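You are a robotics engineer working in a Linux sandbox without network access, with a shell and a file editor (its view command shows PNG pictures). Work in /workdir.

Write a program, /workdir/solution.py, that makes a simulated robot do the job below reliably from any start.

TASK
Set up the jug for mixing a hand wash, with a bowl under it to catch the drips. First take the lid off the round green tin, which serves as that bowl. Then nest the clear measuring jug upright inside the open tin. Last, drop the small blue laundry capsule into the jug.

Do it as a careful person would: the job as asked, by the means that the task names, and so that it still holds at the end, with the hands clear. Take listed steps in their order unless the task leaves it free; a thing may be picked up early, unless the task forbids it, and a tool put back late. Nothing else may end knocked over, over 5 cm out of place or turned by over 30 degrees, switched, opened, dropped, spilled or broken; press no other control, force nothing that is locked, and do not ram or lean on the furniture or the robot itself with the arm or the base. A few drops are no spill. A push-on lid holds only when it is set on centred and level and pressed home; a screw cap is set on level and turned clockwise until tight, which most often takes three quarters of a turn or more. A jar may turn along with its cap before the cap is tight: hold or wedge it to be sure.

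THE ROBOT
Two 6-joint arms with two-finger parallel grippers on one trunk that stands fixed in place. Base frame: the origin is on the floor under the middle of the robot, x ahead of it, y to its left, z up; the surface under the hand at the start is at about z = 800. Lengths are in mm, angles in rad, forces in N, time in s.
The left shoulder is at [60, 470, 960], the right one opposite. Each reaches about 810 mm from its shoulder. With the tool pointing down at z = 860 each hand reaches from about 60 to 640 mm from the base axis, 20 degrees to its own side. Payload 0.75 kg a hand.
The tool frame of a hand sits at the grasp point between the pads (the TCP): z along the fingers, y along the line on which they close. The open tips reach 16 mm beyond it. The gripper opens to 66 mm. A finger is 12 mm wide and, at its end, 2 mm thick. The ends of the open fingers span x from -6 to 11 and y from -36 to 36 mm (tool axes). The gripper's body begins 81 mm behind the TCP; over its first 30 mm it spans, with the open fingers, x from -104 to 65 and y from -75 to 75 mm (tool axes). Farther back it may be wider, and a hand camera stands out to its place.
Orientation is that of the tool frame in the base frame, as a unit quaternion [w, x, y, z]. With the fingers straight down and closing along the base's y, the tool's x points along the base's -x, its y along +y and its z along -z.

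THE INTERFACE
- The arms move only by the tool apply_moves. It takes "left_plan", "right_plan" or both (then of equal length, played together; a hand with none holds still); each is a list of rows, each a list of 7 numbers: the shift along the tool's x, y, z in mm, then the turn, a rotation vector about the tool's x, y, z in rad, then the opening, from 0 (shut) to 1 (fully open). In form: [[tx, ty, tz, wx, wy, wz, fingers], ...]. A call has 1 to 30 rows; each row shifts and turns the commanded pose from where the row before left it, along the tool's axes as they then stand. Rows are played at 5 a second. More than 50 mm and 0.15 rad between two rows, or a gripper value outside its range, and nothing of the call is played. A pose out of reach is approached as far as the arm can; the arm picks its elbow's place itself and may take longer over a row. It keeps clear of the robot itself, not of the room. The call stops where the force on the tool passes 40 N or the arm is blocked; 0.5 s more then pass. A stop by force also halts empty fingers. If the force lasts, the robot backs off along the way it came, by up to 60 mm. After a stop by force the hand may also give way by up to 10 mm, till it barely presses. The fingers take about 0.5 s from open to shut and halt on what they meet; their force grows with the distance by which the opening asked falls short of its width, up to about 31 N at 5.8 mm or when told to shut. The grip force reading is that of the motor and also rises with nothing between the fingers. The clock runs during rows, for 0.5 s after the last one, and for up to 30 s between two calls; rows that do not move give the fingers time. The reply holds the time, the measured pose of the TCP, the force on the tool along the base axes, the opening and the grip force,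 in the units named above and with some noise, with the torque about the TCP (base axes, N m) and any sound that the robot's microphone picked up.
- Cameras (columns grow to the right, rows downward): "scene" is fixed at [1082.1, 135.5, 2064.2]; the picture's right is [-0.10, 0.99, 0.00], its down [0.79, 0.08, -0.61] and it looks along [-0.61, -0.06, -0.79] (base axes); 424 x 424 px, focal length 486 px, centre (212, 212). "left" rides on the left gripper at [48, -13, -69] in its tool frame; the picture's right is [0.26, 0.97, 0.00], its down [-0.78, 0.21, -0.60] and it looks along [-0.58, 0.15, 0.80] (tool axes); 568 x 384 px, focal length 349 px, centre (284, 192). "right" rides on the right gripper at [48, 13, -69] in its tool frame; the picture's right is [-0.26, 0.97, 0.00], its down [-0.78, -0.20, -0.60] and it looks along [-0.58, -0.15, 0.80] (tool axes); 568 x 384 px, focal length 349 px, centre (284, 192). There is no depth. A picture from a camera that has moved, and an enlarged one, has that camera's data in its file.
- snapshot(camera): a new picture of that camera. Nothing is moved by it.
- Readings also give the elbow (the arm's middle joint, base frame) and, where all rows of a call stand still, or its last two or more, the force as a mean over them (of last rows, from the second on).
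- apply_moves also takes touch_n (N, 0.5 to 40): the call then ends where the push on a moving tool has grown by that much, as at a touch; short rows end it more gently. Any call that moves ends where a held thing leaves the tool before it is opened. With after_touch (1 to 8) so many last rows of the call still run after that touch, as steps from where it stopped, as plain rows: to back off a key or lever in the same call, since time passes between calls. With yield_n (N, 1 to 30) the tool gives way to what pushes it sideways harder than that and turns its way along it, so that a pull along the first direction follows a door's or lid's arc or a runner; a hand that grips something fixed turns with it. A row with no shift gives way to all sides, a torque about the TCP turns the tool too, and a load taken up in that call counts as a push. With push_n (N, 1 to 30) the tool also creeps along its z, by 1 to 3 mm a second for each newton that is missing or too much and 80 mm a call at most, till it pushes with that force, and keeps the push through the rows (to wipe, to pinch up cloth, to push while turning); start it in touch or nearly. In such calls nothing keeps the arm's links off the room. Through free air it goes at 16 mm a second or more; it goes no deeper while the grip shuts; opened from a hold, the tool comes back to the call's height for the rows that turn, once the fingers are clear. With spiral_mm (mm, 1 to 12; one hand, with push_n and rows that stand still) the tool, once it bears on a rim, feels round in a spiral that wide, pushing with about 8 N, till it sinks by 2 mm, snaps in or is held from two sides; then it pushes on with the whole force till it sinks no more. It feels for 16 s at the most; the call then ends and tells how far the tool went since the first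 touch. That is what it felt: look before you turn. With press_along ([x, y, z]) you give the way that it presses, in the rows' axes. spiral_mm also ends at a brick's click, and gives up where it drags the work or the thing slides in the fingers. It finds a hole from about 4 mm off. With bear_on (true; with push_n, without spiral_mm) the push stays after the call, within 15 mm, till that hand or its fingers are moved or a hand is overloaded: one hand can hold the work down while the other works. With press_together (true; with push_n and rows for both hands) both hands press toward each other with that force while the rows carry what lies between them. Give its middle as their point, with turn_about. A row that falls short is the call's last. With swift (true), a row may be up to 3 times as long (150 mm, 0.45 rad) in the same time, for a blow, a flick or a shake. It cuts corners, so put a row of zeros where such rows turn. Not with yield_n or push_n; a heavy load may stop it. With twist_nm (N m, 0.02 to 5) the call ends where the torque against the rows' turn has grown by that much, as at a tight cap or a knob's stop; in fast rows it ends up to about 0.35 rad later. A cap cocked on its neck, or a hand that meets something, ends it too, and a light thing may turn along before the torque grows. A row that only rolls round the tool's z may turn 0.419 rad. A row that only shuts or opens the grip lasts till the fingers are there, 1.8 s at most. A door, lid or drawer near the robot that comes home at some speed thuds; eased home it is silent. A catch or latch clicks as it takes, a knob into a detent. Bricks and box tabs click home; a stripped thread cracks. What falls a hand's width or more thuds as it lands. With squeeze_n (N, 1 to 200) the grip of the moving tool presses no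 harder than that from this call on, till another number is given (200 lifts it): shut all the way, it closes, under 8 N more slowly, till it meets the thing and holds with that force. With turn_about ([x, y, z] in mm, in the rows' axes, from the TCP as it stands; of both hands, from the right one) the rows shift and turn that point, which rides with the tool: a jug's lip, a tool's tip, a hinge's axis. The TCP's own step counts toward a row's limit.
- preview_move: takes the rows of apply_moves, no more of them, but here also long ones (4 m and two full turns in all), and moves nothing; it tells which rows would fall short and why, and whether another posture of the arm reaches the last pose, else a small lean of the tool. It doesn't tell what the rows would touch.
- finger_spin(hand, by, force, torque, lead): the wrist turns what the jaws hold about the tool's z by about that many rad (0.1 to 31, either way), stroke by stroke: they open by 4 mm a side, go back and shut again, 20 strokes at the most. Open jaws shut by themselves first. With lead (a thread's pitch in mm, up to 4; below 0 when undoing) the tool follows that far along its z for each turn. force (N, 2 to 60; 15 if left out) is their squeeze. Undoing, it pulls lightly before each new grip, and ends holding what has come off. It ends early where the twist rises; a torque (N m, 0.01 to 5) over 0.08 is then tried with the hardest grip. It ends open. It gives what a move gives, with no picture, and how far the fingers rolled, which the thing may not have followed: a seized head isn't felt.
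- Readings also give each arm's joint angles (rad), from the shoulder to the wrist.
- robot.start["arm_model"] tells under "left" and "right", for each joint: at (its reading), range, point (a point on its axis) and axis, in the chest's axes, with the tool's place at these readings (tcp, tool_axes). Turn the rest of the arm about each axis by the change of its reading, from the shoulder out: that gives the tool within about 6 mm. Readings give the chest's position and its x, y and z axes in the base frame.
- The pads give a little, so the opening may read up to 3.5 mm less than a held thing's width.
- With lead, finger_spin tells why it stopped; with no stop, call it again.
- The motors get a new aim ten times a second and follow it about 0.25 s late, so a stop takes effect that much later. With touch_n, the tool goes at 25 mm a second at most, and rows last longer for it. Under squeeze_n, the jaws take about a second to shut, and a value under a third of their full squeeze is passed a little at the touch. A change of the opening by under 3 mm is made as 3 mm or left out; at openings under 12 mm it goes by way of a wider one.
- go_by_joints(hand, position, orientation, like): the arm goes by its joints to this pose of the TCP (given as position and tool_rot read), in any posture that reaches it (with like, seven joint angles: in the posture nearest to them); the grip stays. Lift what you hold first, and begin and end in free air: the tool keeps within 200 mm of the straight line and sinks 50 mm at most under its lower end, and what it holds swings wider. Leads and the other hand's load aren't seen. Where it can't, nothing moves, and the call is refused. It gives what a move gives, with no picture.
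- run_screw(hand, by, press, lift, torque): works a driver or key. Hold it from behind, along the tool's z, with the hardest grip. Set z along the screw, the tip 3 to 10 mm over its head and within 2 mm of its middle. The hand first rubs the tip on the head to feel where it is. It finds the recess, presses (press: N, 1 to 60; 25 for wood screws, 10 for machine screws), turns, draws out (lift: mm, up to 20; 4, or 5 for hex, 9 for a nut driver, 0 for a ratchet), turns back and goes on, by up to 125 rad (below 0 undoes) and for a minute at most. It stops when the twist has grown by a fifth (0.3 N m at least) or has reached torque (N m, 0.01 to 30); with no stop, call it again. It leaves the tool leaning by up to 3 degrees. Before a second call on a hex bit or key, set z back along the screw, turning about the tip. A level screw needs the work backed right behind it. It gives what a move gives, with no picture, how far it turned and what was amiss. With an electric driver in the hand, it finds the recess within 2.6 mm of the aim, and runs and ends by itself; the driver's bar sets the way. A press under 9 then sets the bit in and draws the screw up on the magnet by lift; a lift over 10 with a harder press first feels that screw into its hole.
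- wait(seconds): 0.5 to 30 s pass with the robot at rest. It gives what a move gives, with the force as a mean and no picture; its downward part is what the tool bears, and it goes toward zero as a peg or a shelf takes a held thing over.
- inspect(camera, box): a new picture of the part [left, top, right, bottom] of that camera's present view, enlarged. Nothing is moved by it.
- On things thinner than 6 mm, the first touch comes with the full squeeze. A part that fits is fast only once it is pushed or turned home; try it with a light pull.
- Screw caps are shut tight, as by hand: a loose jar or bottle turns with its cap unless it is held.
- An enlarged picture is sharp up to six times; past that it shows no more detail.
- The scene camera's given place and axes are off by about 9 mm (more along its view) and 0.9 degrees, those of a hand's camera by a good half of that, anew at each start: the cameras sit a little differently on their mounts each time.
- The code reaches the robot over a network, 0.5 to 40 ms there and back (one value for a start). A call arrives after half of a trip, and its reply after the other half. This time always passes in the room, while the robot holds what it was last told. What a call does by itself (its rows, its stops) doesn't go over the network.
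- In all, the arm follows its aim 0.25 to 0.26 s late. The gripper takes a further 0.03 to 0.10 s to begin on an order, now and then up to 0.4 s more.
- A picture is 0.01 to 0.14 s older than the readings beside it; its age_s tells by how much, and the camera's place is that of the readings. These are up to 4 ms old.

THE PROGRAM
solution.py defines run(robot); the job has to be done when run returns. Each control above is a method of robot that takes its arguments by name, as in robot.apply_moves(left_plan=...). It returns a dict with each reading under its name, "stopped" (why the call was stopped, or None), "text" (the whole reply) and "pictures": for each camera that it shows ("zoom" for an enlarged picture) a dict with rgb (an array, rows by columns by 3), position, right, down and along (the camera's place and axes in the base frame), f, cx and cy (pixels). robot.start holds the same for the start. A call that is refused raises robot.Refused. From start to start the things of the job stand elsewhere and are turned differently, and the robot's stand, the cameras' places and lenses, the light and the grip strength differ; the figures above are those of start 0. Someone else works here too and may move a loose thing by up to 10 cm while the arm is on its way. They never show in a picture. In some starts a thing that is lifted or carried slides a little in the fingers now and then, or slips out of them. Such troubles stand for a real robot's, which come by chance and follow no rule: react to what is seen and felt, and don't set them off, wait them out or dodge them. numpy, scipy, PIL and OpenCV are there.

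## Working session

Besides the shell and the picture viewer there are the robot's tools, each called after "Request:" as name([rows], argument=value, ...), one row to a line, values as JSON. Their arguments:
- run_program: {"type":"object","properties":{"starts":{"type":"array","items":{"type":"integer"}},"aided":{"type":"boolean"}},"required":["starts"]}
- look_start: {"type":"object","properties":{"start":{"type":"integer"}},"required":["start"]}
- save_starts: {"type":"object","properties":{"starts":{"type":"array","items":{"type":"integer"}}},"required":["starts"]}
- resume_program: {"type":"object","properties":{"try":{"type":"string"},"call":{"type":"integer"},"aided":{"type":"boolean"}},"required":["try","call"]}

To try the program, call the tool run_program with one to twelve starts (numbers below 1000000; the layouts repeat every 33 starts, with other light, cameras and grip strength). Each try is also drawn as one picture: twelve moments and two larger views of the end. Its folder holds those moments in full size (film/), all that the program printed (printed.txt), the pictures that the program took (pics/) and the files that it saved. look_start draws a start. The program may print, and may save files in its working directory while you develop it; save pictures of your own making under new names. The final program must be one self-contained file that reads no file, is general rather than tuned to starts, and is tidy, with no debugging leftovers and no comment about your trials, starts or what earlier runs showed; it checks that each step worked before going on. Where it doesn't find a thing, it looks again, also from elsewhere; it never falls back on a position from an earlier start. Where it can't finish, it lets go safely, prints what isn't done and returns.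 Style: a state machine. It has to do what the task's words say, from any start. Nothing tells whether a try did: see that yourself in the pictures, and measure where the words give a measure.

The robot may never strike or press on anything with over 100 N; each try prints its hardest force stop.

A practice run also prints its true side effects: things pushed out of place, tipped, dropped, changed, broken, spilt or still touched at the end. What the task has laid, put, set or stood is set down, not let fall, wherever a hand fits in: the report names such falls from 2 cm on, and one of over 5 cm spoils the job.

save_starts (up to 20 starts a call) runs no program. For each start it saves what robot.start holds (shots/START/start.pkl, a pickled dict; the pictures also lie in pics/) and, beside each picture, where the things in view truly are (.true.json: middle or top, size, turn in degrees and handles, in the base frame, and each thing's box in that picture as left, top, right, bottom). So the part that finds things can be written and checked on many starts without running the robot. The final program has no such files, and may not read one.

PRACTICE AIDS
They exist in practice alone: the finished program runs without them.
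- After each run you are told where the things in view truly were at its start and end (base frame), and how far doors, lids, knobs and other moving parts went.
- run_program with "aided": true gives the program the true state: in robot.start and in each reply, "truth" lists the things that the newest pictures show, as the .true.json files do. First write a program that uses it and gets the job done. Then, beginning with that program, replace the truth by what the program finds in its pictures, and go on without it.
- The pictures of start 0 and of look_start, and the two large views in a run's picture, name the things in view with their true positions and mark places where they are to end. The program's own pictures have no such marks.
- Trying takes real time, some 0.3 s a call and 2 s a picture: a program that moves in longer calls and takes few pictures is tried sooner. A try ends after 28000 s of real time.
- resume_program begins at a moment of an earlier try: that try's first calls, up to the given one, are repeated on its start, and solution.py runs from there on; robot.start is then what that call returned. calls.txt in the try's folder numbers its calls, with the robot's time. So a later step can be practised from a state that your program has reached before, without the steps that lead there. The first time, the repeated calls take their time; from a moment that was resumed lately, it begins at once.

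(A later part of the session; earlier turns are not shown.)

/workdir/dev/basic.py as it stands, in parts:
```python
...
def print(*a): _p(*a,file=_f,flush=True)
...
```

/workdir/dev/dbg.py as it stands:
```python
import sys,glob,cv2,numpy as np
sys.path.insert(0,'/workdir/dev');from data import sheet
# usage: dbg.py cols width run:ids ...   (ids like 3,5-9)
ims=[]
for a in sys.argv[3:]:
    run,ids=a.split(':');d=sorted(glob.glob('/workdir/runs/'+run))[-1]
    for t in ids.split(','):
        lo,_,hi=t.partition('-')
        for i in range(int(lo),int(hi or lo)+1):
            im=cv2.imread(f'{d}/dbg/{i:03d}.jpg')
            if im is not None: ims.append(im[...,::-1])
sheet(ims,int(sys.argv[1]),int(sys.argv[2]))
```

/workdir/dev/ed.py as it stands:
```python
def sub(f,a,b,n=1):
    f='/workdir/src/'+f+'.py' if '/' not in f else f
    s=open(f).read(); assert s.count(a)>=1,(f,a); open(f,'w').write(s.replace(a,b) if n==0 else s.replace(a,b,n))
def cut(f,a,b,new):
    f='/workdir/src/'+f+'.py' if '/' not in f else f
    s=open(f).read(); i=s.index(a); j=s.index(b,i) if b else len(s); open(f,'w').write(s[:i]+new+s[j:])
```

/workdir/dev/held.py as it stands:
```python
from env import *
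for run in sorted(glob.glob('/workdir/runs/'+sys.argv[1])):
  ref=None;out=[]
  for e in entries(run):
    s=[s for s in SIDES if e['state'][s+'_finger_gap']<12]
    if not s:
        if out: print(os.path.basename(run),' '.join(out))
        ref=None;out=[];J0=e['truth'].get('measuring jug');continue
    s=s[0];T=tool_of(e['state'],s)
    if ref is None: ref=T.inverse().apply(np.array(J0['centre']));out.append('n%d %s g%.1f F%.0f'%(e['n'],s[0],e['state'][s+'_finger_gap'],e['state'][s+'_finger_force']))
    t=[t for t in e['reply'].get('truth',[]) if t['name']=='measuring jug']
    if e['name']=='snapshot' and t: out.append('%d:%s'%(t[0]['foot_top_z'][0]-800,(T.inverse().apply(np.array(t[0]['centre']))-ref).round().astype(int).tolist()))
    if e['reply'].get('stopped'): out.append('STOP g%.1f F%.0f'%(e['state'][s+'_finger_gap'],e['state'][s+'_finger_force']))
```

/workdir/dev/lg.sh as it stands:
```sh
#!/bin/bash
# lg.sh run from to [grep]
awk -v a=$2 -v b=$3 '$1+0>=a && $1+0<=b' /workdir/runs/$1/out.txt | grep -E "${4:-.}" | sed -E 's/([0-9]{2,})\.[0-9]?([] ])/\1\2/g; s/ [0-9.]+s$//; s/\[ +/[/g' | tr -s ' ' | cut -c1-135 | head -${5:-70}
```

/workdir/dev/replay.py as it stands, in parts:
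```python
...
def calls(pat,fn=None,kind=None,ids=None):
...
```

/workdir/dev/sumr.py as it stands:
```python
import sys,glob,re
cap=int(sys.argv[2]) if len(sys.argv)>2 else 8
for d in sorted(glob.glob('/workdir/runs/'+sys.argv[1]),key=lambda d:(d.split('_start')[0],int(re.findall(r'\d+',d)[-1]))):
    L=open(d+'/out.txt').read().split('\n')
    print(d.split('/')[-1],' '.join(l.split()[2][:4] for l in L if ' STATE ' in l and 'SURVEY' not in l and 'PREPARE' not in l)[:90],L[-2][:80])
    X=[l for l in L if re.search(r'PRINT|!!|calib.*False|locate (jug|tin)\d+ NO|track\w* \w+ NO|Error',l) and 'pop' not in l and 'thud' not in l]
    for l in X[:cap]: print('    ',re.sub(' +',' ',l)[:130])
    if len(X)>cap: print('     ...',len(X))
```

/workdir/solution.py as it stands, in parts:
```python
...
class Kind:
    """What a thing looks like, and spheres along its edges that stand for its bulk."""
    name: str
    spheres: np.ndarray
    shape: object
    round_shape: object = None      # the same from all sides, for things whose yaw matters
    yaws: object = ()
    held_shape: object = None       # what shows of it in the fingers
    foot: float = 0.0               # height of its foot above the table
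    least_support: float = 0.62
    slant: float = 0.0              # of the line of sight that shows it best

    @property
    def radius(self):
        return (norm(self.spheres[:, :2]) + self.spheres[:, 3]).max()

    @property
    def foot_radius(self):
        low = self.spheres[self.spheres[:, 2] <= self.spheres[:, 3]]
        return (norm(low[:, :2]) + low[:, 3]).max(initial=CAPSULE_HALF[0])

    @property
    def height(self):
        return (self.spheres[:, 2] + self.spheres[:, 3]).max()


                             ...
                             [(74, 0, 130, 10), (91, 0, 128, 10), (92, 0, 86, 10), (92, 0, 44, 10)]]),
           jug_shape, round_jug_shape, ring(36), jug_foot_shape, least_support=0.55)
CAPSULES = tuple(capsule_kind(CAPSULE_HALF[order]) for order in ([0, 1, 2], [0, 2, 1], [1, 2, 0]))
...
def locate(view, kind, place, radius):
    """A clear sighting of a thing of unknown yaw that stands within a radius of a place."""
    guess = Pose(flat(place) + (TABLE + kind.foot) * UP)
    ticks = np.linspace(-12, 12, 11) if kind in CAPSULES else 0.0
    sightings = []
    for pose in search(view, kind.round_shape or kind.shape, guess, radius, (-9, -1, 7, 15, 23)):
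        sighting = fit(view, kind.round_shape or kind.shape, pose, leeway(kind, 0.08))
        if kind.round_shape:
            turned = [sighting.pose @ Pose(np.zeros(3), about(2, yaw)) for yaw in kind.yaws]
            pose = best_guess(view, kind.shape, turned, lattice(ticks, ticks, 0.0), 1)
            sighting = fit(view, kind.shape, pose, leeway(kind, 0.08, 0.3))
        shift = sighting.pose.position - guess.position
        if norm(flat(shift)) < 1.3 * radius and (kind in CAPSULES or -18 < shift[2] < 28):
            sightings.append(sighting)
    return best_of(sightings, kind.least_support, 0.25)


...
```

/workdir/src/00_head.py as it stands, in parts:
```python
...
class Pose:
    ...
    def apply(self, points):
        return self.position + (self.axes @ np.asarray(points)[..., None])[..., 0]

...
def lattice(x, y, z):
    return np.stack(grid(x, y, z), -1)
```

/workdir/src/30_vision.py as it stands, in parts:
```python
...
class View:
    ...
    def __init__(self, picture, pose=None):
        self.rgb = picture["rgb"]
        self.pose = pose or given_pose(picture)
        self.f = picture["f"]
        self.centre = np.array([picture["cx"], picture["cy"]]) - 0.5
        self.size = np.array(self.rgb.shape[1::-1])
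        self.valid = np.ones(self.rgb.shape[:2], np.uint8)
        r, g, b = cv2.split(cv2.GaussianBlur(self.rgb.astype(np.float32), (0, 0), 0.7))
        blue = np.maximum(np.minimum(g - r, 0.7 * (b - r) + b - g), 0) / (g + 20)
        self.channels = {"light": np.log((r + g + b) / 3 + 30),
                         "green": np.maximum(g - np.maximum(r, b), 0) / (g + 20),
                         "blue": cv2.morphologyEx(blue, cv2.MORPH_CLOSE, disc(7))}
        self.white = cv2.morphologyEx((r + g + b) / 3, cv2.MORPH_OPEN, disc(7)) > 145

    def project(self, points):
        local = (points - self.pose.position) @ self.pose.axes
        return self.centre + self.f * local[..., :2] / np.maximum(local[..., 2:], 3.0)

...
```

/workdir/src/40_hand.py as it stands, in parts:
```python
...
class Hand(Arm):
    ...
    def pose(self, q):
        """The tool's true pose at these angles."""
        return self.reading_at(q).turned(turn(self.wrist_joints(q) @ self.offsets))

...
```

View /workdir/v/a.png

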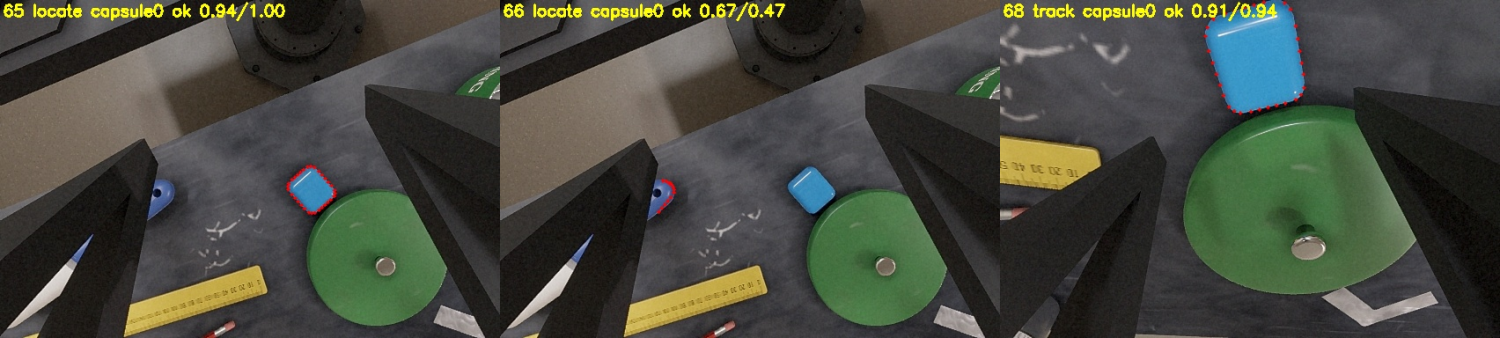

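```bash
cd /workdir/dev && echo $(grep -h " locate jug0 ok" ../runs/01[4-7]*/out.txt | awk '{print $6}' | sort | head -12); cat > /tmp/x.py <<'E'
from replay import *
seen={}
for name,v,f,a,e in calls('01[4-7]*','locate','capsule'):
    key=(name.split(':')[0],e['args']['camera'])
    if key in seen: continue
    s=f(v,*a)
    if not s: continue
    px=v.project(s.pose.apply(lattice((-8,0,8),(-8,0,8),19))).round().astype(int)
    c=np.median(v.rgb[px[:,1],px[:,0]],0);seen[key]=c
    print(key,c,'%.2f %.2f'%((c[1]-c[0])/(c[2]-c[0]),(c[1]-c[0])/(c[1]+20)),end=' | ')
for name,v,f,a,e in calls('015_start26','locate','capsule',[66]):
    print(v.rgb[225:232:3,180:190:4].reshape(-1,3).tolist())
E
python3 - < /tmp/x.py
```

```text
0.55/0.34 0.57/0.85 0.57/0.88 0.58/0.51 0.58/0.86 0.60/0.86 0.69/0.57 0.84/0.84 0.84/0.88 0.89/0.67 0.90/0.70 0.92/0.65
('014_start18', 'right') [ 28. 113. 179.] 0.56 0.64 | ('014_start18', 'left') [ 25. 100. 161.] 0.55 0.62 | ('015_start1', 'right') [ 34. 120. 179.] 0.59 0.61 | ('015_start1', 'left') [ 28. 108. 164.] 0.59 0.62 | ('015_start16', 'left') [ 35. 118. 167.] 0.63 0.60 | ('015_start16', 'right') [ 28. 102. 154.] 0.59 0.61 | ('015_start26', 'left') [ 30. 107. 157.] 0.61 0.61 | ('015_start26', 'right') [ 32. 118. 172.] 0.61 0.62 | ('015_start31', 'right') [ 33. 116. 168.] 0.61 0.61 | ('015_start31', 'left') [ 30. 104. 157.] 0.58 0.60 | ('016_start102', 'right') [ 36. 132. 205.] 0.57 0.63 | ('016_start102', 'left') [ 30. 104. 151.] 0.61 0.60 | ('016_start104', 'left') [ 30. 106. 155.] 0.61 0.60 | ('016_start106', 'left') [ 25.  95. 148.] 0.57 0.61 | ('016_start106', 'right') [ 36. 124. 179.] 0.62 0.61 | ('016_start108', 'left') [ 37. 124. 181.] 0.60 0.60 | ('016_start108', 'right') [ 29. 112. 163.] 0.62 0.63 | ('016_start110', 'left') [ 33. 121.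 175.] 0.62 0.62 | ('016_start113', 'right') [ 25.  98. 148.] 0.59 0.62 | ('016_start119', 'right') [ 30. 106. 156.] 0.60 0.60 | ('016_start119', 'left') [ 41. 131. 180.] 0.65 0.60 | ('016_start124', 'left') [ 48. 148. 209.] 0.62 0.60 | ('016_start126', 'left') [ 19.  81. 126.] 0.58 0.61 | ('016_start129', 'left') [ 19.  74. 121.] 0.54 0.59 | ('017_start113', 'right') [ 27.  99. 149.] 0.59 0.61 | ('017_start124', 'left') [ 47. 147. 208.] 0.62 0.60 | ('017_start16', 'left') [ 36. 117. 166.] 0.62 0.59 | ('017_start16', 'right') [ 32. 112. 167.] 0.59 0.61 | [[56, 78, 131], [45, 70, 127], [52, 73, 128], [47, 69, 127], [46, 65, 122], [47, 65, 116], [46, 70, 127], [42, 63, 117], [30, 45, 89]]
```

```bash
cd /workdir/dev && cat > /tmp/x.py <<'E'
from ed import *
sub('30_vision','''        blue = np.maximum(np.minimum(g - r, 0.7 * (b - r) + b - g), 0) / (g + 20)
''','''        blue = np.min([g - r, 2.5 * (g - r) - 0.8 * (b - r), 0.7 * (b - r) + b - g], 0).clip(0) / (g + 20)
''')
E
python3 - < /tmp/x.py; cd ..; grep " locate jug0 ok 0.\(5[7-9]\|6.\)/0.8" runs/01[4-7]*/out.txt | cut -c1-170; cat dev/t_scene.py
```

```text
runs/016_start113/out.txt:254  #110 locate jug0 ok 0.57/0.85 [ 395.9 -224.9  784.8] tilt 11.4 yaw 84 err [ 40.8 -14.5  28.8] 1.5s
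runs/016_start113/out.txt:272  #121 locate jug0 ok 0.60/0.86 [ 395.3 -223.5  784.4] tilt 10.5 yaw 84 err [ 40.3 -13.1  28.4] 1.4s
runs/016_start113/out.txt:292  #133 locate jug0 ok 0.58/0.86 [ 397.8 -224.2  784.5] tilt 11.6 yaw 83 err [ 42.8 -13.9  28.5] 1.4s
runs/016_start113/out.txt:310  #144 locate jug0 ok 0.57/0.88 [ 399.2 -221.9  784.2] tilt 10.8 yaw 84 err [ 44.2 -11.6  28.2] 1.4s
from env import *
X,Y=grid(np.arange(200,700,6.),np.arange(-620,620,6.))
def hints(v,shape,z,tol):
    P=np.c_[X,Y,np.full(len(X),TABLE+z)];P=P[v.sees(v.project(P+30*UP))];s=scores(v,shape,P,np.eye(3),tol);pk=peaks(P,s,3,60.)
    return [(p,s[np.argmin(norm(P-p))]) for p in pk]
for s in range(40):
    v=View(pickle.load(open(f'shots/{s}/start.pkl','rb'))['pictures']['scene'])
    tr=json.load(open(glob.glob(f'shots/{s}/pics/*scene*.true.json')[0]));tr={t['name']:t for t in (tr if isinstance(tr,list) else tr['things'])};out=[];t=time.time()
    for n,sh,z in (('mending tin',seated_lid_shape,46),('measuring jug',round_jug_shape,0),('laundry capsule',round_capsule_shape,0)):
        h=hints(v,sh,z,1)
        out.append(' '.join(f"{norm(flat(p-true_pose(tr[n]).position)):4.0f}/{q:.2f}" for p,q in h[:3 if 'jug' in n else 2]) if n in tr else '-')
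    print(s,' | '.join(out),round(time.time()-t,1))
```

```bash
cd /workdir/dev && cat > /tmp/x.py <<'E'
from ed import *
sub('37_things','''    least_support: float = 0.62
''','')
sub('37_things',', least_support=0.55','')
sub('37_things','kind.least_support, 0.25','0.63, 0.25')
E
python3 - < /tmp/x.py; cd ..; cat src/*.py dev/t_debug.py > solution.py
```

```text
(no output)
```

Request:
run_program(starts=[124,129,102,132,134,136,138,140,142,144], aided=true)

```text
start 124: the program ran to its end; ended at 309 s after 167 calls; force stops 0; side effects: none; picture: runs/018_start124/film.png
truly, at the start (base frame, mm): mending tin middle [470.0, -97.0, 830.0], turned -90.0 degrees; measuring jug middle [442.0, 139.0, 872.0], turned 100.0 degrees; laundry capsule middle [571.0, 135.0, 809.0], turned 178.0 degrees; lid middle [470.0, -97.0, 863.0], turned -90.0 degrees
truly, at the end (base frame, mm): mending tin middle [471.0, -95.0, 830.0], turned -90.0 degrees; measuring jug middle [463.0, -83.0, 876.0], turned 114.0 degrees; laundry capsule middle [452.0, -91.0, 817.0], turned 150.0 degrees

start 129: the program ran to its end; ended at 543 s after 252 calls; force stops 0; side effects: measuring jug tipped; picture: runs/018_start129/film.png
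truly, at the start (base frame, mm): mending tin middle [440.0, -80.0, 830.0], turned -90.0 degrees; measuring jug middle [461.0, 163.0, 872.0], turned 175.0 degrees; laundry capsule middle [508.0, 52.0, 809.0], turned 175.0 degrees; lid middle [440.0, -80.0, 863.0], turned -90.0 degrees; thread spool middle [540.0, 320.0, 821.0], turned -90.0 degrees
truly, at the end (base frame, mm): mending tin middle [440.0, -81.0, 830.0], turned -90.0 degrees; measuring jug middle [509.0, 129.0, 848.0], turned -178.0 degrees; laundry capsule middle [504.0, -7.0, 809.0], turned 172.0 degrees; lint roller middle [310.0, -700.0, 826.0], turned -78.0 degrees; ruler middle [410.0, -700.0, 801.0], turned -94.0 degrees; lid middle [446.0, -289.0, 817.0], turned -91.0 degrees; pencil middle [470.0, -680.0, 804.0], turned -81.0 degrees; dial middle [570.0, -640.0, 848.0], turned to 0.0 degrees (shut 0.0, open 355.0)
truly, parts that move: dial turns from 0 (shut) to 355 (open) degrees: 0 at the start, 0 to 0 on the way, 0 at the end
NEST_JUG: the left arm stopped: stopped in row 8 (left hand): the held thing left the tool; the commanded pose is now the measured one
SURVEY: the jug is nowhere to be seen
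SURVEY: the jug is nowhere to be seen
SURVEY: the jug is nowhere to be seen
SURVEY: the jug is nowhere to be seen
Not done: nest the jug in the tin.
Not done: drop the capsule into the jug.

start 102: the program ran to its end; ended at 288 s after 160 calls; force stops 0; side effects: none; picture: runs/018_start102/film.png
truly, at the start (base frame, mm): mending tin middle [370.0, -147.0, 830.0], turned -90.0 degrees; measuring jug middle [337.0, 138.0, 872.0], turned 44.0 degrees; laundry capsule middle [502.0, -40.0, 809.0], turned 159.0 degrees; lid middle [370.0, -147.0, 863.0], turned -90.0 degrees; thread spool middle [470.0, 253.0, 821.0], turned -90.0 degrees
truly, at the end (base frame, mm): mending tin middle [370.0, -147.0, 830.0], turned -90.0 degrees; measuring jug middle [379.0, -158.0, 876.0], turned -42.0 degrees; laundry capsule middle [362.0, -153.0, 817.0], turned 87.0 degrees; lid middle [408.0, -339.0, 817.0], turned -98.0 degrees
DROP_CAPSULE: the jug is no longer where it was

start 132: the program ran to its end; ended at 236 s after 134 calls; force stops 0; side effects: none; picture: runs/018_start132/film.png
truly, at the start (base frame, mm): mending tin middle [370.0, -344.0, 830.0], turned -90.0 degrees; measuring jug middle [317.0, -125.0, 872.0], turned 135.0 degrees; laundry capsule middle [485.0, -98.0, 809.0], turned 50.0 degrees; lid middle [370.0, -344.0, 863.0], turned -90.0 degrees; chevron reflector middle [554.0, -430.0, 800.0], its own corners [[527.0, -392.0, 800.0], [527.0, -468.0, 800.0], [590.0, -430.0, 800.0], [590.0, -430.0, 800.0]], 100% lying open; reflector strip middle [570.0, 460.0, 800.0], its own corners [[563.0, 531.0, 800.0], [553.0, 391.0, 800.0], [578.0, 389.0, 800.0], [588.0, 529.0, 800.0]],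 100% lying open
truly, at the end (base frame, mm): mending tin middle [371.0, -344.0, 830.0], turned -90.0 degrees; measuring jug middle [362.0, -330.0, 876.0], turned 129.0 degrees; laundry capsule middle [356.0, -345.0, 817.0], turned -127.0 degrees; lid middle [430.0, -533.0, 817.0], turned -87.0 degrees; pressing cloth middle [463.0, 699.0, 801.0], its own corners [[296.0, 816.0, 801.0], [300.0, 592.0, 801.0], [620.0, 591.0, 801.0], [616.0, 815.0, 801.0]], 100% lying open
truly, parts that move: dial turns from 0 (shut) to 355 (open) degrees: 0 at the start, 0 to 0 on the way, 0 at the end
NEST_JUG: the jug is no longer where it was

start 134: the program ran to its end; ended at 263 s after 160 calls; force stops 0; side effects: none; picture: runs/018_start134/film.png
truly, at the start (base frame, mm): mending tin middle [370.0, -174.0, 830.0], turned -90.0 degrees; measuring jug middle [307.0, 17.0, 872.0], turned 6.0 degrees; laundry capsule middle [474.0, 30.0, 809.0], turned 61.0 degrees; lid middle [370.0, -174.0, 863.0], turned -90.0 degrees; thread spool middle [470.0, 226.0, 821.0], turned -90.0 degrees
truly, at the end (base frame, mm): mending tin middle [370.0, -174.0, 830.0], turned -90.0 degrees; measuring jug middle [391.0, -170.0, 876.0], turned -5.0 degrees; laundry capsule middle [363.0, -166.0, 817.0], turned -164.0 degrees; lid middle [367.0, -364.0, 817.0], turned -98.0 degrees; lint roller middle [310.0, -750.0, 826.0], turned -78.0 degrees
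DROP_CAPSULE: the right arm stopped: stopped in row 4 (right hand): the held thing left the tool; the commanded pose is now the measured one

start 136: the program ran to its end; ended at 239 s after 129 calls; force stops 0; side effects: none; picture: runs/018_start136/film.png
truly, at the start (base frame, mm): mending tin middle [320.0, -86.0, 830.0], turned -90.0 degrees; measuring jug middle [301.0, 183.0, 872.0], turned 85.0 degrees; laundry capsule middle [432.0, 130.0, 809.0], turned -162.0 degrees; lid middle [320.0, -86.0, 863.0], turned -90.0 degrees; thread spool middle [420.0, 314.0, 821.0], turned -90.0 degrees
truly, at the end (base frame, mm): mending tin middle [320.0, -88.0, 830.0], turned -90.0 degrees; measuring jug middle [315.0, -71.0, 876.0], turned 105.0 degrees; laundry capsule middle [298.0, -79.0, 826.0], turned 156.0 degrees; thread spool middle [420.0, 314.0, 821.0], turned -90.0 degrees; lid middle [362.0, -281.0, 817.0], turned -96.0 degrees; dial middle [520.0, -690.0, 848.0], turned to 0.0 degrees (shut 0.0, open 355.0); chevron reflector middle [504.0, -380.0, 800.0], its own corners [[477.0, -342.0, 800.0], [477.0, -418.0, 800.0], [540.0, -380.0, 800.0], [540.0, -380.0, 800.0]], 100% lying open; lint roller middle [260.0, -750.0, 826.0], turned -78.0 degrees; pencil middle [420.0, -730.0, 804.0], turned -81.0 degrees; ruler middle [360.0, -750.0, 801.0], turned -94.0 degrees
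truly, parts that move: dial turns from 0 (shut) to 355 (open) degrees: 0 at the start, 0 to 0 on the way, 0 at the end

start 138: the program ran to its end; ended at 315 s after 171 calls; force stops 0; side effects: none; picture: runs/018_start138/film.png
truly, at the start (base frame, mm): mending tin middle [320.0, -167.0, 830.0], turned -90.0 degrees; measuring jug middle [264.0, 116.0, 872.0], turned 122.0 degrees; laundry capsule middle [437.0, 10.0, 809.0], turned -23.0 degrees; lid middle [320.0, -167.0, 863.0], turned -90.0 degrees; thread spool middle [420.0, 233.0, 821.0], turned -90.0 degrees
truly, at the end (base frame, mm): mending tin middle [320.0, -167.0, 830.0], turned -90.0 degrees; measuring jug middle [310.0, -167.0, 876.0], turned 124.0 degrees; laundry capsule middle [307.0, -163.0, 817.0], turned 12.0 degrees; lid middle [344.0, -355.0, 817.0], turned -84.0 degrees; dial middle [520.0, -690.0, 848.0], turned to 0.0 degrees (shut 0.0, open 355.0); lint roller middle [260.0, -750.0, 826.0], turned -78.0 degrees; chevron reflector middle [504.0, -380.0, 800.0], its own corners [[477.0, -342.0, 800.0], [477.0, -418.0, 800.0], [540.0, -380.0, 800.0], [540.0, -380.0, 800.0]], 100% lying open; pencil middle [420.0, -730.0, 804.0], turned -81.0 degrees; ruler middle [360.0, -750.0, 801.0], turned -94.0 degrees
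truly, parts that move: dial turns from 0 (shut) to 355 (open) degrees: 0 at the start, 0 to 0 on the way, 0 at the end
NEST_JUG: the jug is no longer where it was
DROP_CAPSULE: the jug is no longer where it was

start 140: the program ran to its end; ended at 203 s after 120 calls; force stops 0; side effects: none; picture: runs/018_start140/film.png
truly, at the start (base frame, mm): mending tin middle [370.0, -299.0, 830.0], turned -90.0 degrees; measuring jug middle [352.0, -126.0, 872.0], turned -1.0 degrees; laundry capsule middle [499.0, -115.0, 809.0], turned -87.0 degrees; lid middle [370.0, -299.0, 863.0], turned -90.0 degrees; chevron reflector middle [554.0, -430.0, 800.0], its own corners [[527.0, -392.0, 800.0], [527.0, -468.0, 800.0], [590.0, -430.0, 800.0], [590.0, -430.0, 800.0]], 100% lying open; reflector strip middle [570.0, 460.0, 800.0], its own corners [[563.0, 531.0, 800.0], [553.0, 391.0, 800.0], [578.0, 389.0, 800.0], [588.0, 529.0, 800.0]], 100% lying open
truly, at the end (base frame, mm): mending tin middle [371.0, -297.0, 830.0], turned -90.0 degrees; measuring jug middle [388.0, -302.0, 876.0], turned -2.0 degrees; laundry capsule middle [393.0, -293.0, 817.0], turned -161.0 degrees; lid middle [422.0, -493.0, 817.0], turned -87.0 degrees; pressing cloth middle [463.0, 699.0, 801.0], its own corners [[296.0, 816.0, 801.0], [300.0, 592.0, 801.0], [620.0, 591.0, 801.0], [616.0, 815.0, 801.0]], 100% lying open
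truly, parts that move: dial turns from 0 (shut) to 355 (open) degrees: 0 at the start, 0 to 0 on the way, 0 at the end

start 142: the program ran to its end; ended at 252 s after 138 calls; force stops 0; side effects: none; picture: runs/018_start142/film.png
truly, at the start (base frame, mm): mending tin middle [320.0, -187.0, 830.0], turned -90.0 degrees; measuring jug middle [359.0, 63.0, 872.0], turned -154.0 degrees; laundry capsule middle [465.0, -173.0, 809.0], turned 138.0 degrees; lid middle [320.0, -187.0, 863.0], turned -90.0 degrees; reflector strip middle [520.0, 510.0, 800.0], its own corners [[513.0, 581.0, 800.0], [503.0, 441.0, 800.0], [528.0, 439.0, 800.0], [538.0, 579.0, 800.0]], 100% lying open; thread spool middle [420.0, 213.0, 821.0], turned -90.0 degrees; chevron reflector middle [504.0, -380.0, 800.0], its own corners [[477.0, -342.0, 800.0], [477.0, -418.0, 800.0], [540.0, -380.0, 800.0], [540.0, -380.0, 800.0]], 100% lying open
truly, at the end (base frame, mm): mending tin middle [320.0, -187.0, 830.0], turned -90.0 degrees; measuring jug middle [303.0, -189.0, 876.0], turned -169.0 degrees; laundry capsule middle [321.0, -192.0, 817.0], turned 169.0 degrees; lid middle [348.0, -387.0, 817.0], turned -85.0 degrees; reflector strip middle [520.0, 510.0, 800.0], its own corners [[513.0, 581.0, 800.0], [503.0, 441.0, 800.0], [528.0, 439.0, 800.0], [538.0, 579.0, 800.0]], 100% lying open; dial middle [520.0, -690.0, 848.0], turned to 0.0 degrees (shut 0.0, open 355.0); chevron reflector middle [504.0, -380.0, 800.0], its own corners [[477.0, -342.0, 800.0], [477.0, -418.0, 800.0], [540.0, -380.0, 800.0], [540.0, -380.0, 800.0]], 100% lying open; lint roller middle [260.0, -750.0, 826.0], turned -78.0 degrees; pencil middle [420.0, -730.0, 804.0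], turned -81.0 degrees; ruler middle [360.0, -750.0, 801.0], turned -94.0 degrees
truly, parts that move: dial turns from 0 (shut) to 355 (open) degrees: 0 at the start, 0 to 0 on the way, 0 at the end
DROP_CAPSULE: the capsule is no longer where it was

start 144: the program ran to its end; ended at 245 s after 128 calls; force stops 0; side effects: none; picture: runs/018_start144/film.png
truly, at the start (base frame, mm): mending tin middle [370.0, -83.0, 830.0], turned -90.0 degrees; measuring jug middle [356.0, 220.0, 872.0], turned -79.0 degrees; laundry capsule middle [514.0, 161.0, 809.0], turned 19.0 degrees; lid middle [370.0, -83.0, 863.0], turned -90.0 degrees; thread spool middle [470.0, 317.0, 821.0], turned -90.0 degrees
truly, at the end (base frame, mm): mending tin middle [370.0, -85.0, 830.0], turned -90.0 degrees; measuring jug middle [373.0, -103.0, 876.0], turned -85.0 degrees; laundry capsule middle [378.0, -93.0, 826.0], turned -162.0 degrees; lid middle [396.0, -284.0, 817.0], turned -95.0 degrees; thread spool middle [470.0, 317.0, 821.0], turned -90.0 degrees; lint roller middle [310.0, -750.0, 826.0], turned -78.0 degrees; ruler middle [410.0, -750.0, 801.0], turned -94.0 degrees
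```

```bash
cd /workdir && python3 dev/sumr.py '018*' 4; dev/lg.sh 018_start129 55 95 "PLAN|move|grip|held|PRINT|!!"; grep -h "PLAN" runs/018*/out.txt | grep jug | cut -c1-80
```

```text
018_start102 OPEN NEST DROP RECO DROP WITH 160 END t=288 MB 196 cpu 58
     112 #50 track jug0 NO 0.22/0.20 [ 379.1 -125.7 806.2] tilt 4.3 yaw -42 err [ 9.5 22. 2.2] 1.8s
     112 PRINT DROP_CAPSULE: the jug is no longer where it was
018_start124 OPEN NEST RELA NEST DROP WITH 167 END t=309 MB 197 cpu 65
018_start129 OPEN NEST RECO RECO RECO RECO RECO WITH 252 END t=543 MB 218 cpu 145
     81 #30 track_held jug0 NO 0.22/0.29 [478.4 155.3 811.3] tilt 1.0 yaw 174 err [ -0.4 -14.3 14.3] 0.3s
     82 !! ['stopped in row 8 (left hand): the held thing left the tool; the commanded pose is now the measured one']
     82 PRINT NEST_JUG: the left arm stopped: stopped in row 8 (left hand): the held thing left the tool; the commanded pose is now the
     94 #36 locate jug0 NO 0.31/0.78 [523.2 148.9 810.1] tilt 8.2 yaw 40 err [ 0.2 19.5 59.1] 1.7s
     ... 69
018_start132 OPEN NEST RECO NEST DROP WITH 134 END t=236 MB 193 cpu 57
     60 #23 track jug0 NONE 0.9s
     60 PRINT NEST_JUG: the jug is no longer where it was
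018_start134 OPEN NEST DROP RECO DROP WITH 160 END t=263 MB 197 cpu 57
     110 !! ['stopped in row 4 (right hand): the held thing left the tool; the commanded pose is now the measured one']
     110 PRINT DROP_CAPSULE: the right arm stopped: stopped in row 4 (right hand): the held thing left the tool; the commanded pose is 
018_start136 OPEN NEST DROP WITH 129 END t=239 MB 191 cpu 48
018_start138 OPEN NEST RECO NEST DROP RECO DROP WITH 171 END t=315 MB 196 cpu 65
     64 #23 track jug0 NO 0.24/0.45 [251.7 114.3 784. ] tilt 4.5 yaw 123 err [-41.1 83. -16. ] 0.7s
     64 PRINT NEST_JUG: the jug is no longer where it was
     128 #58 track jug0 NO 0.71/0.12 [ 316. -166.2 805.5] tilt 0.4 yaw 126 err [1.9 0.3 1.5] 1.9s
     128 PRINT DROP_CAPSULE: the jug is no longer where it was
018_start140 OPEN NEST DROP WITH 120 END t=203 MB 198 cpu 49
018_start142 OPEN NEST DROP RECO DROP WITH 138 END t=252 MB 192 cpu 56
     106 #47 track capsule0 NO 0.00/1.00 [ 466.8 -187.2 796.6] tilt 0.2 yaw 140 err [ 29.8 -91.2 -3.4] 0.3s
     106 PRINT DROP_CAPSULE: the capsule is no longer where it was
018_start144 OPEN NEST DROP WITH 128 END t=244 MB 195 cpu 47
     77 #29 track_held jug0 NO 0.43/0.57 [367.4 -82.5 876.5] tilt 4.3 yaw -84 err [ -1.4 8.6 -10.5] 0.4s
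55 grip 66 65 [440 -296 887]
64 PLAN nest jug left cost 2.4 lean -0.74 az -102 goal [445 -87 804 ] q [-0.6 0.4 1.7 0.9 0.4 1.9] offs [-2.3 -0.4 0.7]
67 grip 44 44 [492 217 998]
69 move l [491 212 977] miss [0.1 0.1 -0.7] F [0.3 -0.2 5.1] gap 44 str 410
71 move l [491 212 930 ] miss [0.1 -0.7 0.4] F [0.8 -2. 6.1] gap 44 str 394
73 move l [490 211 925] miss [0.1 -0.1 0.4] F [0.9 -1.1 5.2] gap 44 str 391
75 move l [490 211 916] miss [0.3 -1.1 5.1] F [-3.2 -0.4 9.1] gap 44 str 390
77 move l [491 211 916] miss [1. -1. 5.] F [-10 8.1 10] gap 44 str 391
79 grip 0.0 10 [492 209 921]
80 move l [492 209 939] miss [1.1 0.3 -4.7] F [1.9 0.2 -8.8] gap 11 str 399
81 #30 track_held jug0 NO 0.22/0.29 [478 155 811] tilt 1.0 yaw 174 err [-0.4 -14 14]
82 !! ['stopped in row 8 (left hand): the held thing left the tool; the commanded pose is now the measured one']
82 PRINT NEST_JUG: the left arm stopped: stopped in row 8 (left hand): the held thing left the tool; the commanded pose is now the meas
83 grip 34 34 [491 210 1011]
85 grip 66 65 [489 208 1098]
57 PLAN nest jug right cost 2.1 lean -0.56 az -99 goal [ 371.3 -148.1  804. ] q 
62 PLAN put_aside jug left cost 3.4 lean -0.20 az 85 goal [440.  70. 800.] q [-0
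99 PLAN nest jug right cost 1.2 lean -0.62 az 78 goal [475.5 -97.  804. ] q [0.9
64 PLAN nest jug left cost 2.4 lean -0.74 az -102 goal [445.  -87.6 804. ] q [-0
56 PLAN nest jug right cost 0.0 lean -0.20 az 94 goal [ 373.9 -338.3  804. ] q [
71 PLAN nest jug right cost 0.0 lean -0.20 az 95 goal [ 368.8 -346.1  804. ] q [
58 PLAN nest jug right cost 0.0 lean -0.20 az -94 goal [ 370.  -171.8  804. ] q 
64 PLAN nest jug left cost 0.6 lean -0.50 az 69 goal [324.4 -86.  804. ] q [-0.7
60 PLAN nest jug right cost 0.4 lean -0.50 az 80 goal [ 319.6 -164.4  804. ] q [
76 PLAN nest jug right cost 0.0 lean -0.20 az 94 goal [ 320.1 -166.   804. ] q [
56 PLAN nest jug right cost 0.0 lean -0.20 az -95 goal [ 375.5 -292.5  804. ] q 
59 PLAN nest jug right cost 0.7 lean -0.56 az 100 goal [ 328.2 -189.3  804. ] q 
61 PLAN nest jug left cost 1.1 lean -0.56 az -89 goal [375.9 -83.7 804. ] q [-0.
```

View /workdir/runs/018_start129/film.png

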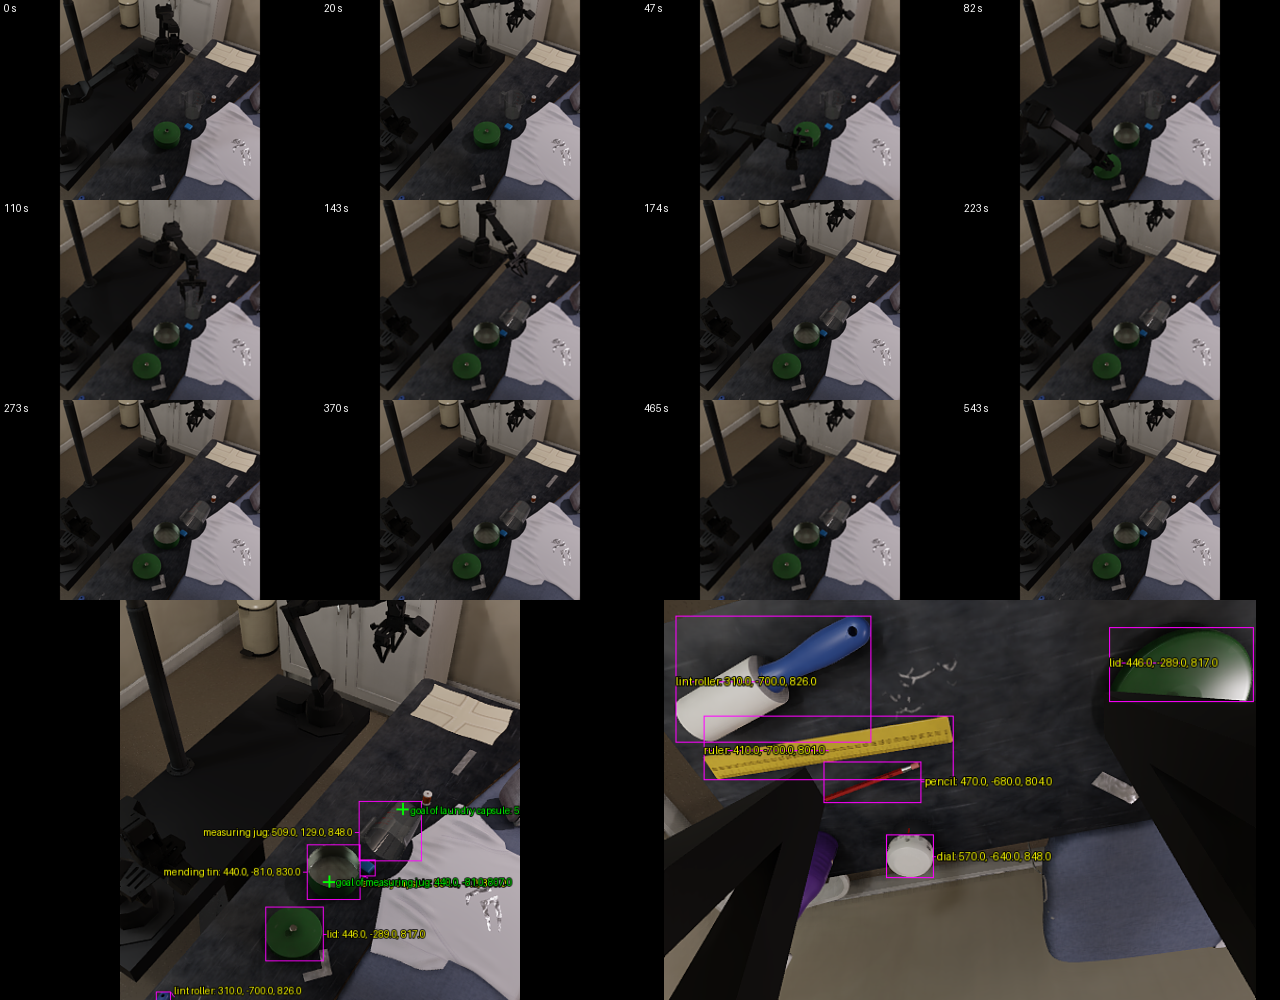

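```bash
cd /workdir && dev/lg.sh 018_start129 66 82 "#"; grep -h -A12 "PLAN [a-z_]* jug" runs/018*/out.txt >/dev/null; for r in runs/018*; do echo $r $(awk '/PLAN/{j=($4=="jug"); if(j) printf "lean %s: ",$9} j&&/grip 0.0/{printf "%s ",$4} j&&/move/&&($(NF-2)<20){printf "%s ",$(NF-2)}' $r/out.txt); done; python3 dev/held.py '018*' | cut -c1-250 | head -30; python3 dev/dbg.py 3 500 '018_start129:26,29,30'
```

```text
68 #24 track jug0 ok 0.69/0.68 [473 156 803] tilt 0.6 yaw 175 err [-1.7 -5.4 3.1]
70 #25 track jug0 ok 0.66/0.64 [473 157 802] tilt 0.4 yaw 174 err [-1.9 -4.2 2.1]
72 #26 track jug0 ok 0.64/0.42 [473 157 796] tilt 0.6 yaw 174 err [-1.2 -4. -3.5]
74 #27 track jug0 ok 0.66/0.37 [472 157 798] tilt 0.4 yaw 175 err [-2.1 -4.8 -1.8]
76 #28 track jug0 ok 0.65/0.37 [472 156 798] tilt 0.4 yaw 175 err [-3.1 -5. -1.5]
78 #29 track jug0 ok 0.66/0.37 [474 156 798] tilt 0.2 yaw 174 err [-2.8 -5.4 -1.3]
81 #30 track_held jug0 NO 0.22/0.29 [478 155 811] tilt 1.0 yaw 174 err [-0.4 -14 14]
runs/018_start102 lean -0.56: 7.5 7.5 7.3 7.3 7.3 7.3 7.3 7.3
runs/018_start124 lean -0.20: 4.1 4.1 4.1 4.1 4.1 lean -0.62: 9.2 9.2 9.2 9.2 9.2 9.2 9.2
runs/018_start129 lean -0.74: 10.8 11.6
runs/018_start132 lean -0.20: lean -0.20: 2.8 2.8 2.8 2.8 2.8 2.8 2.8 2.8
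runs/018_start134 lean -0.20: 4.2 4.2 4.2 3.8 3.8 3.8 3.8 3.8
runs/018_start136 lean -0.50: 6.4 6.2 6.2 6.2 6.2 6.2 6.2 6.2
runs/018_start138 lean -0.50: lean -0.20: 4.2 4.2 4.2 4.2 4.2 4.2 4.2
runs/018_start140 lean -0.20: 4.1 4.1 4.1 3.1 3.1 3.1 3.1 3.1
runs/018_start142 lean -0.56: 7.2 7.2 7.2 7.0 7.0 7.0 7.0 7.0
runs/018_start144 lean -0.56: 7.5 6.4 6.4 6.4 6.4 6.4 6.4
018_start102 n69 r g7.5 F22 6:[-1, 2, -5] 84:[-3, 2, -6] 75:[-10, 13, 5] 80:[-10, 12, 5] 62:[-10, 12, 5] 35:[-9, 14, 6] 34:[-9, 14, 6]
018_start124 n72 l g4.1 F33 11:[0, 1, -2] 87:[-1, 1, -2] 89:[-1, 1, -1]
018_start124 n110 r g9.2 F33 5:[-2, -3, -5] 83:[-4, -2, -5] 79:[-7, -5, -2] 67:[-6, -5, -2] 45:[-5, -5, -2] 44:[-6, -5, -1]
018_start129 n79 l g10.8 F21 -3:[-7, -9, 7] STOP g0.0 F16
018_start132 n82 r g2.8 F29 11:[6, 0, -1] 81:[4, 0, -1] 82:[1, -2, -2] 85:[1, -3, -2] 64:[2, -3, -2] 40:[3, -2, -1] 40:[3, -2, -1]
018_start134 n69 r g4.2 F21 12:[5, 3, 0] 82:[5, 3, -1] 83:[9, 4, 0] 86:[9, 4, 0] 66:[10, 4, 1] 41:[10, 3, 0] 40:[10, 4, 1]
018_start136 n74 l g6.4 F33 11:[0, 0, -3] 82:[-3, -1, -5] 83:[-3, -5, -6] 56:[-3, -5, -6] 31:[-1, -4, -6] 35:[-2, -5, -6] 35:[-1, -5, -7]
018_start138 n87 r g4.2 F33 11:[0, -2, -1] 84:[1, -2, -1] 90:[1, -2, -1] 73:[1, -2, -2] 44:[1, -2, -1] 44:[1, -2, -1]
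018_start140 n67 r g4.1 F21 12:[0, -1, -2] 90:[1, 0, -2] 83:[3, 5, 5] 87:[3, 6, 5] 65:[3, 5, 5] 38:[2, 6, 5] 37:[3, 5, 6]
018_start142 n70 r g7.2 F33 10:[-1, 4, -3] 85:[-2, 5, -5] 88:[-4, 3, -4] 87:[-4, 3, -4] 70:[-3, 2, -3] 40:[-3, 3, -4] 39:[-3, 3, -3]
018_start144 n71 l g7.5 F27 10:[5, 1, -4] 87:[7, 2, -3] 87:[12, 6, -2] 58:[12, 6, -2] 43:[12, 7, -2] 44:[12, 7, -3]
```

View /workdir/v/a.png

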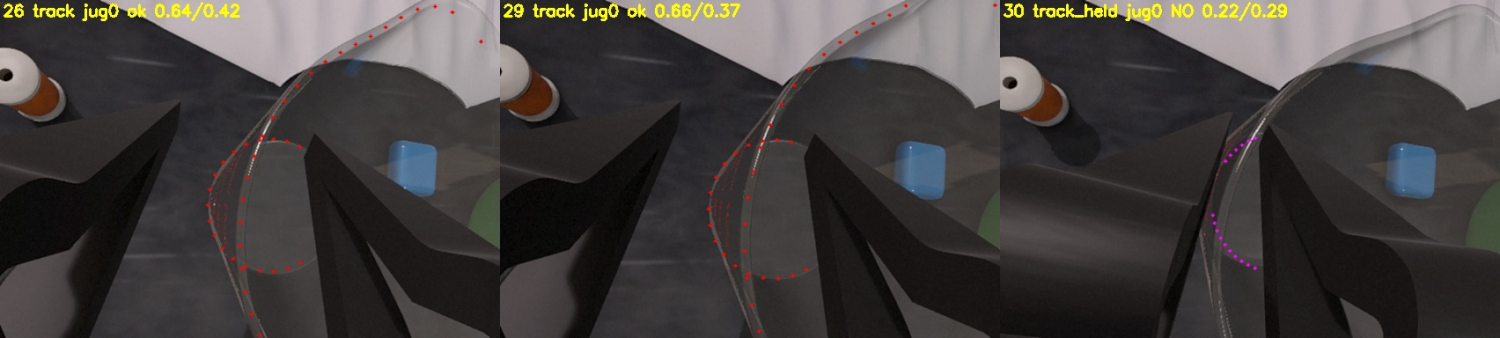

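```bash
cd /workdir && for r in runs/01[5-8]*; do awk -v r=$r '/PLAN/{j=($3=="drop")} j&&/track jug/{printf "%s:%s %s %s | ",substr(r,6),$2,$5,$6}' $r/out.txt; done; cat dev/t_drop.py; python3 dev/dbg.py 4 400 '018_start102:50' '018_start138:58' '018_start134:50-70' 2>/dev/null; python3 dev/dbg.py 2 560 '018_start102:50' '018_start138:58'
```

```text
015_start1:#103 ok 0.81/0.29 | 015_start16:#78 ok 0.69/0.19 | 015_start26:#72 ok 0.77/0.29 | 015_start31:#48 NO 0.77/0.11 | 015_start31:#61 ok 0.53/0.14 | 016_start104:#48 ok 0.77/0.13 | 016_start106:#50 ok 0.85/0.31 | 016_start108:#87 ok 0.87/0.41 | 016_start110:#50 ok 0.81/0.39 | 016_start119:#53 ok 0.88/0.28 | 016_start126:#59 ok 0.83/0.17 | 017_start113:#68 ok 0.81/0.29 | 017_start16:#78 ok 0.89/0.19 | 018_start102:#50 NO 0.22/0.20 | 018_start102:#63 ok 0.86/0.24 | 018_start124:#64 ok 0.87/0.36 | 018_start132:#60 ok 0.79/0.22 | 018_start134:#62 ok 0.78/0.23 | 018_start136:#50 ok 0.95/0.17 | 018_start138:#58 NO 0.71/0.12 | 018_start138:#71 ok 0.54/0.12 | 018_start140:#50 ok 0.81/0.18 | 018_start142:#60 ok 0.73/0.35 | 018_start144:#48 ok 0.83/0.36 | from replay import *
import sys
ims=[];seen={}
b0=best_of
def best_of(ss,*a): return max(ss,key=lambda s:s.merit,default=None)
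import env; env.best_of=best_of
for id,v,fn,a,e in calls(sys.argv[1],'track','jug'):
    J=true_pose(e['truth']['measuring jug']);T=true_pose(e['truth']['mending tin'])
    key=(id.split(':')[0],*(v.pose.position//15))
    if norm(J.position-T.position)>40 or key in seen: continue
    seen[key]=1
    K=replace(JUG,shape=partial(nested_shape,Pose(J.position-T.position+3*UP,J.axes)))
    r=[track(v,Thing(K,J.shifted(d)),32) for d in ((0,0,0),(12,-12,8),(-14,8,-8))]
    n=track(v,Thing(K,J.shifted((60,30,0))),32)
    print(id,*['%.2f/%.2f %s'%(s.support,s.seen,(s.pose.position-J.position).round()) if s else 'NO' for s in r],'| %.2f'%(n.support if n else 0))
    if r[0]: ims.append(cv2.resize(draw(v,K.shape,r[0].pose,id[4:]),(426,288)))
ims=ims[::max(1,len(ims)//9)][:9]
cv2.imwrite('/workdir/v/a.png',np.vstack([np.hstack((ims[i:i+3]+[ims[0]*0]*3)[:3]) for i in range(0,len(ims),3)])[...,::-1])
```

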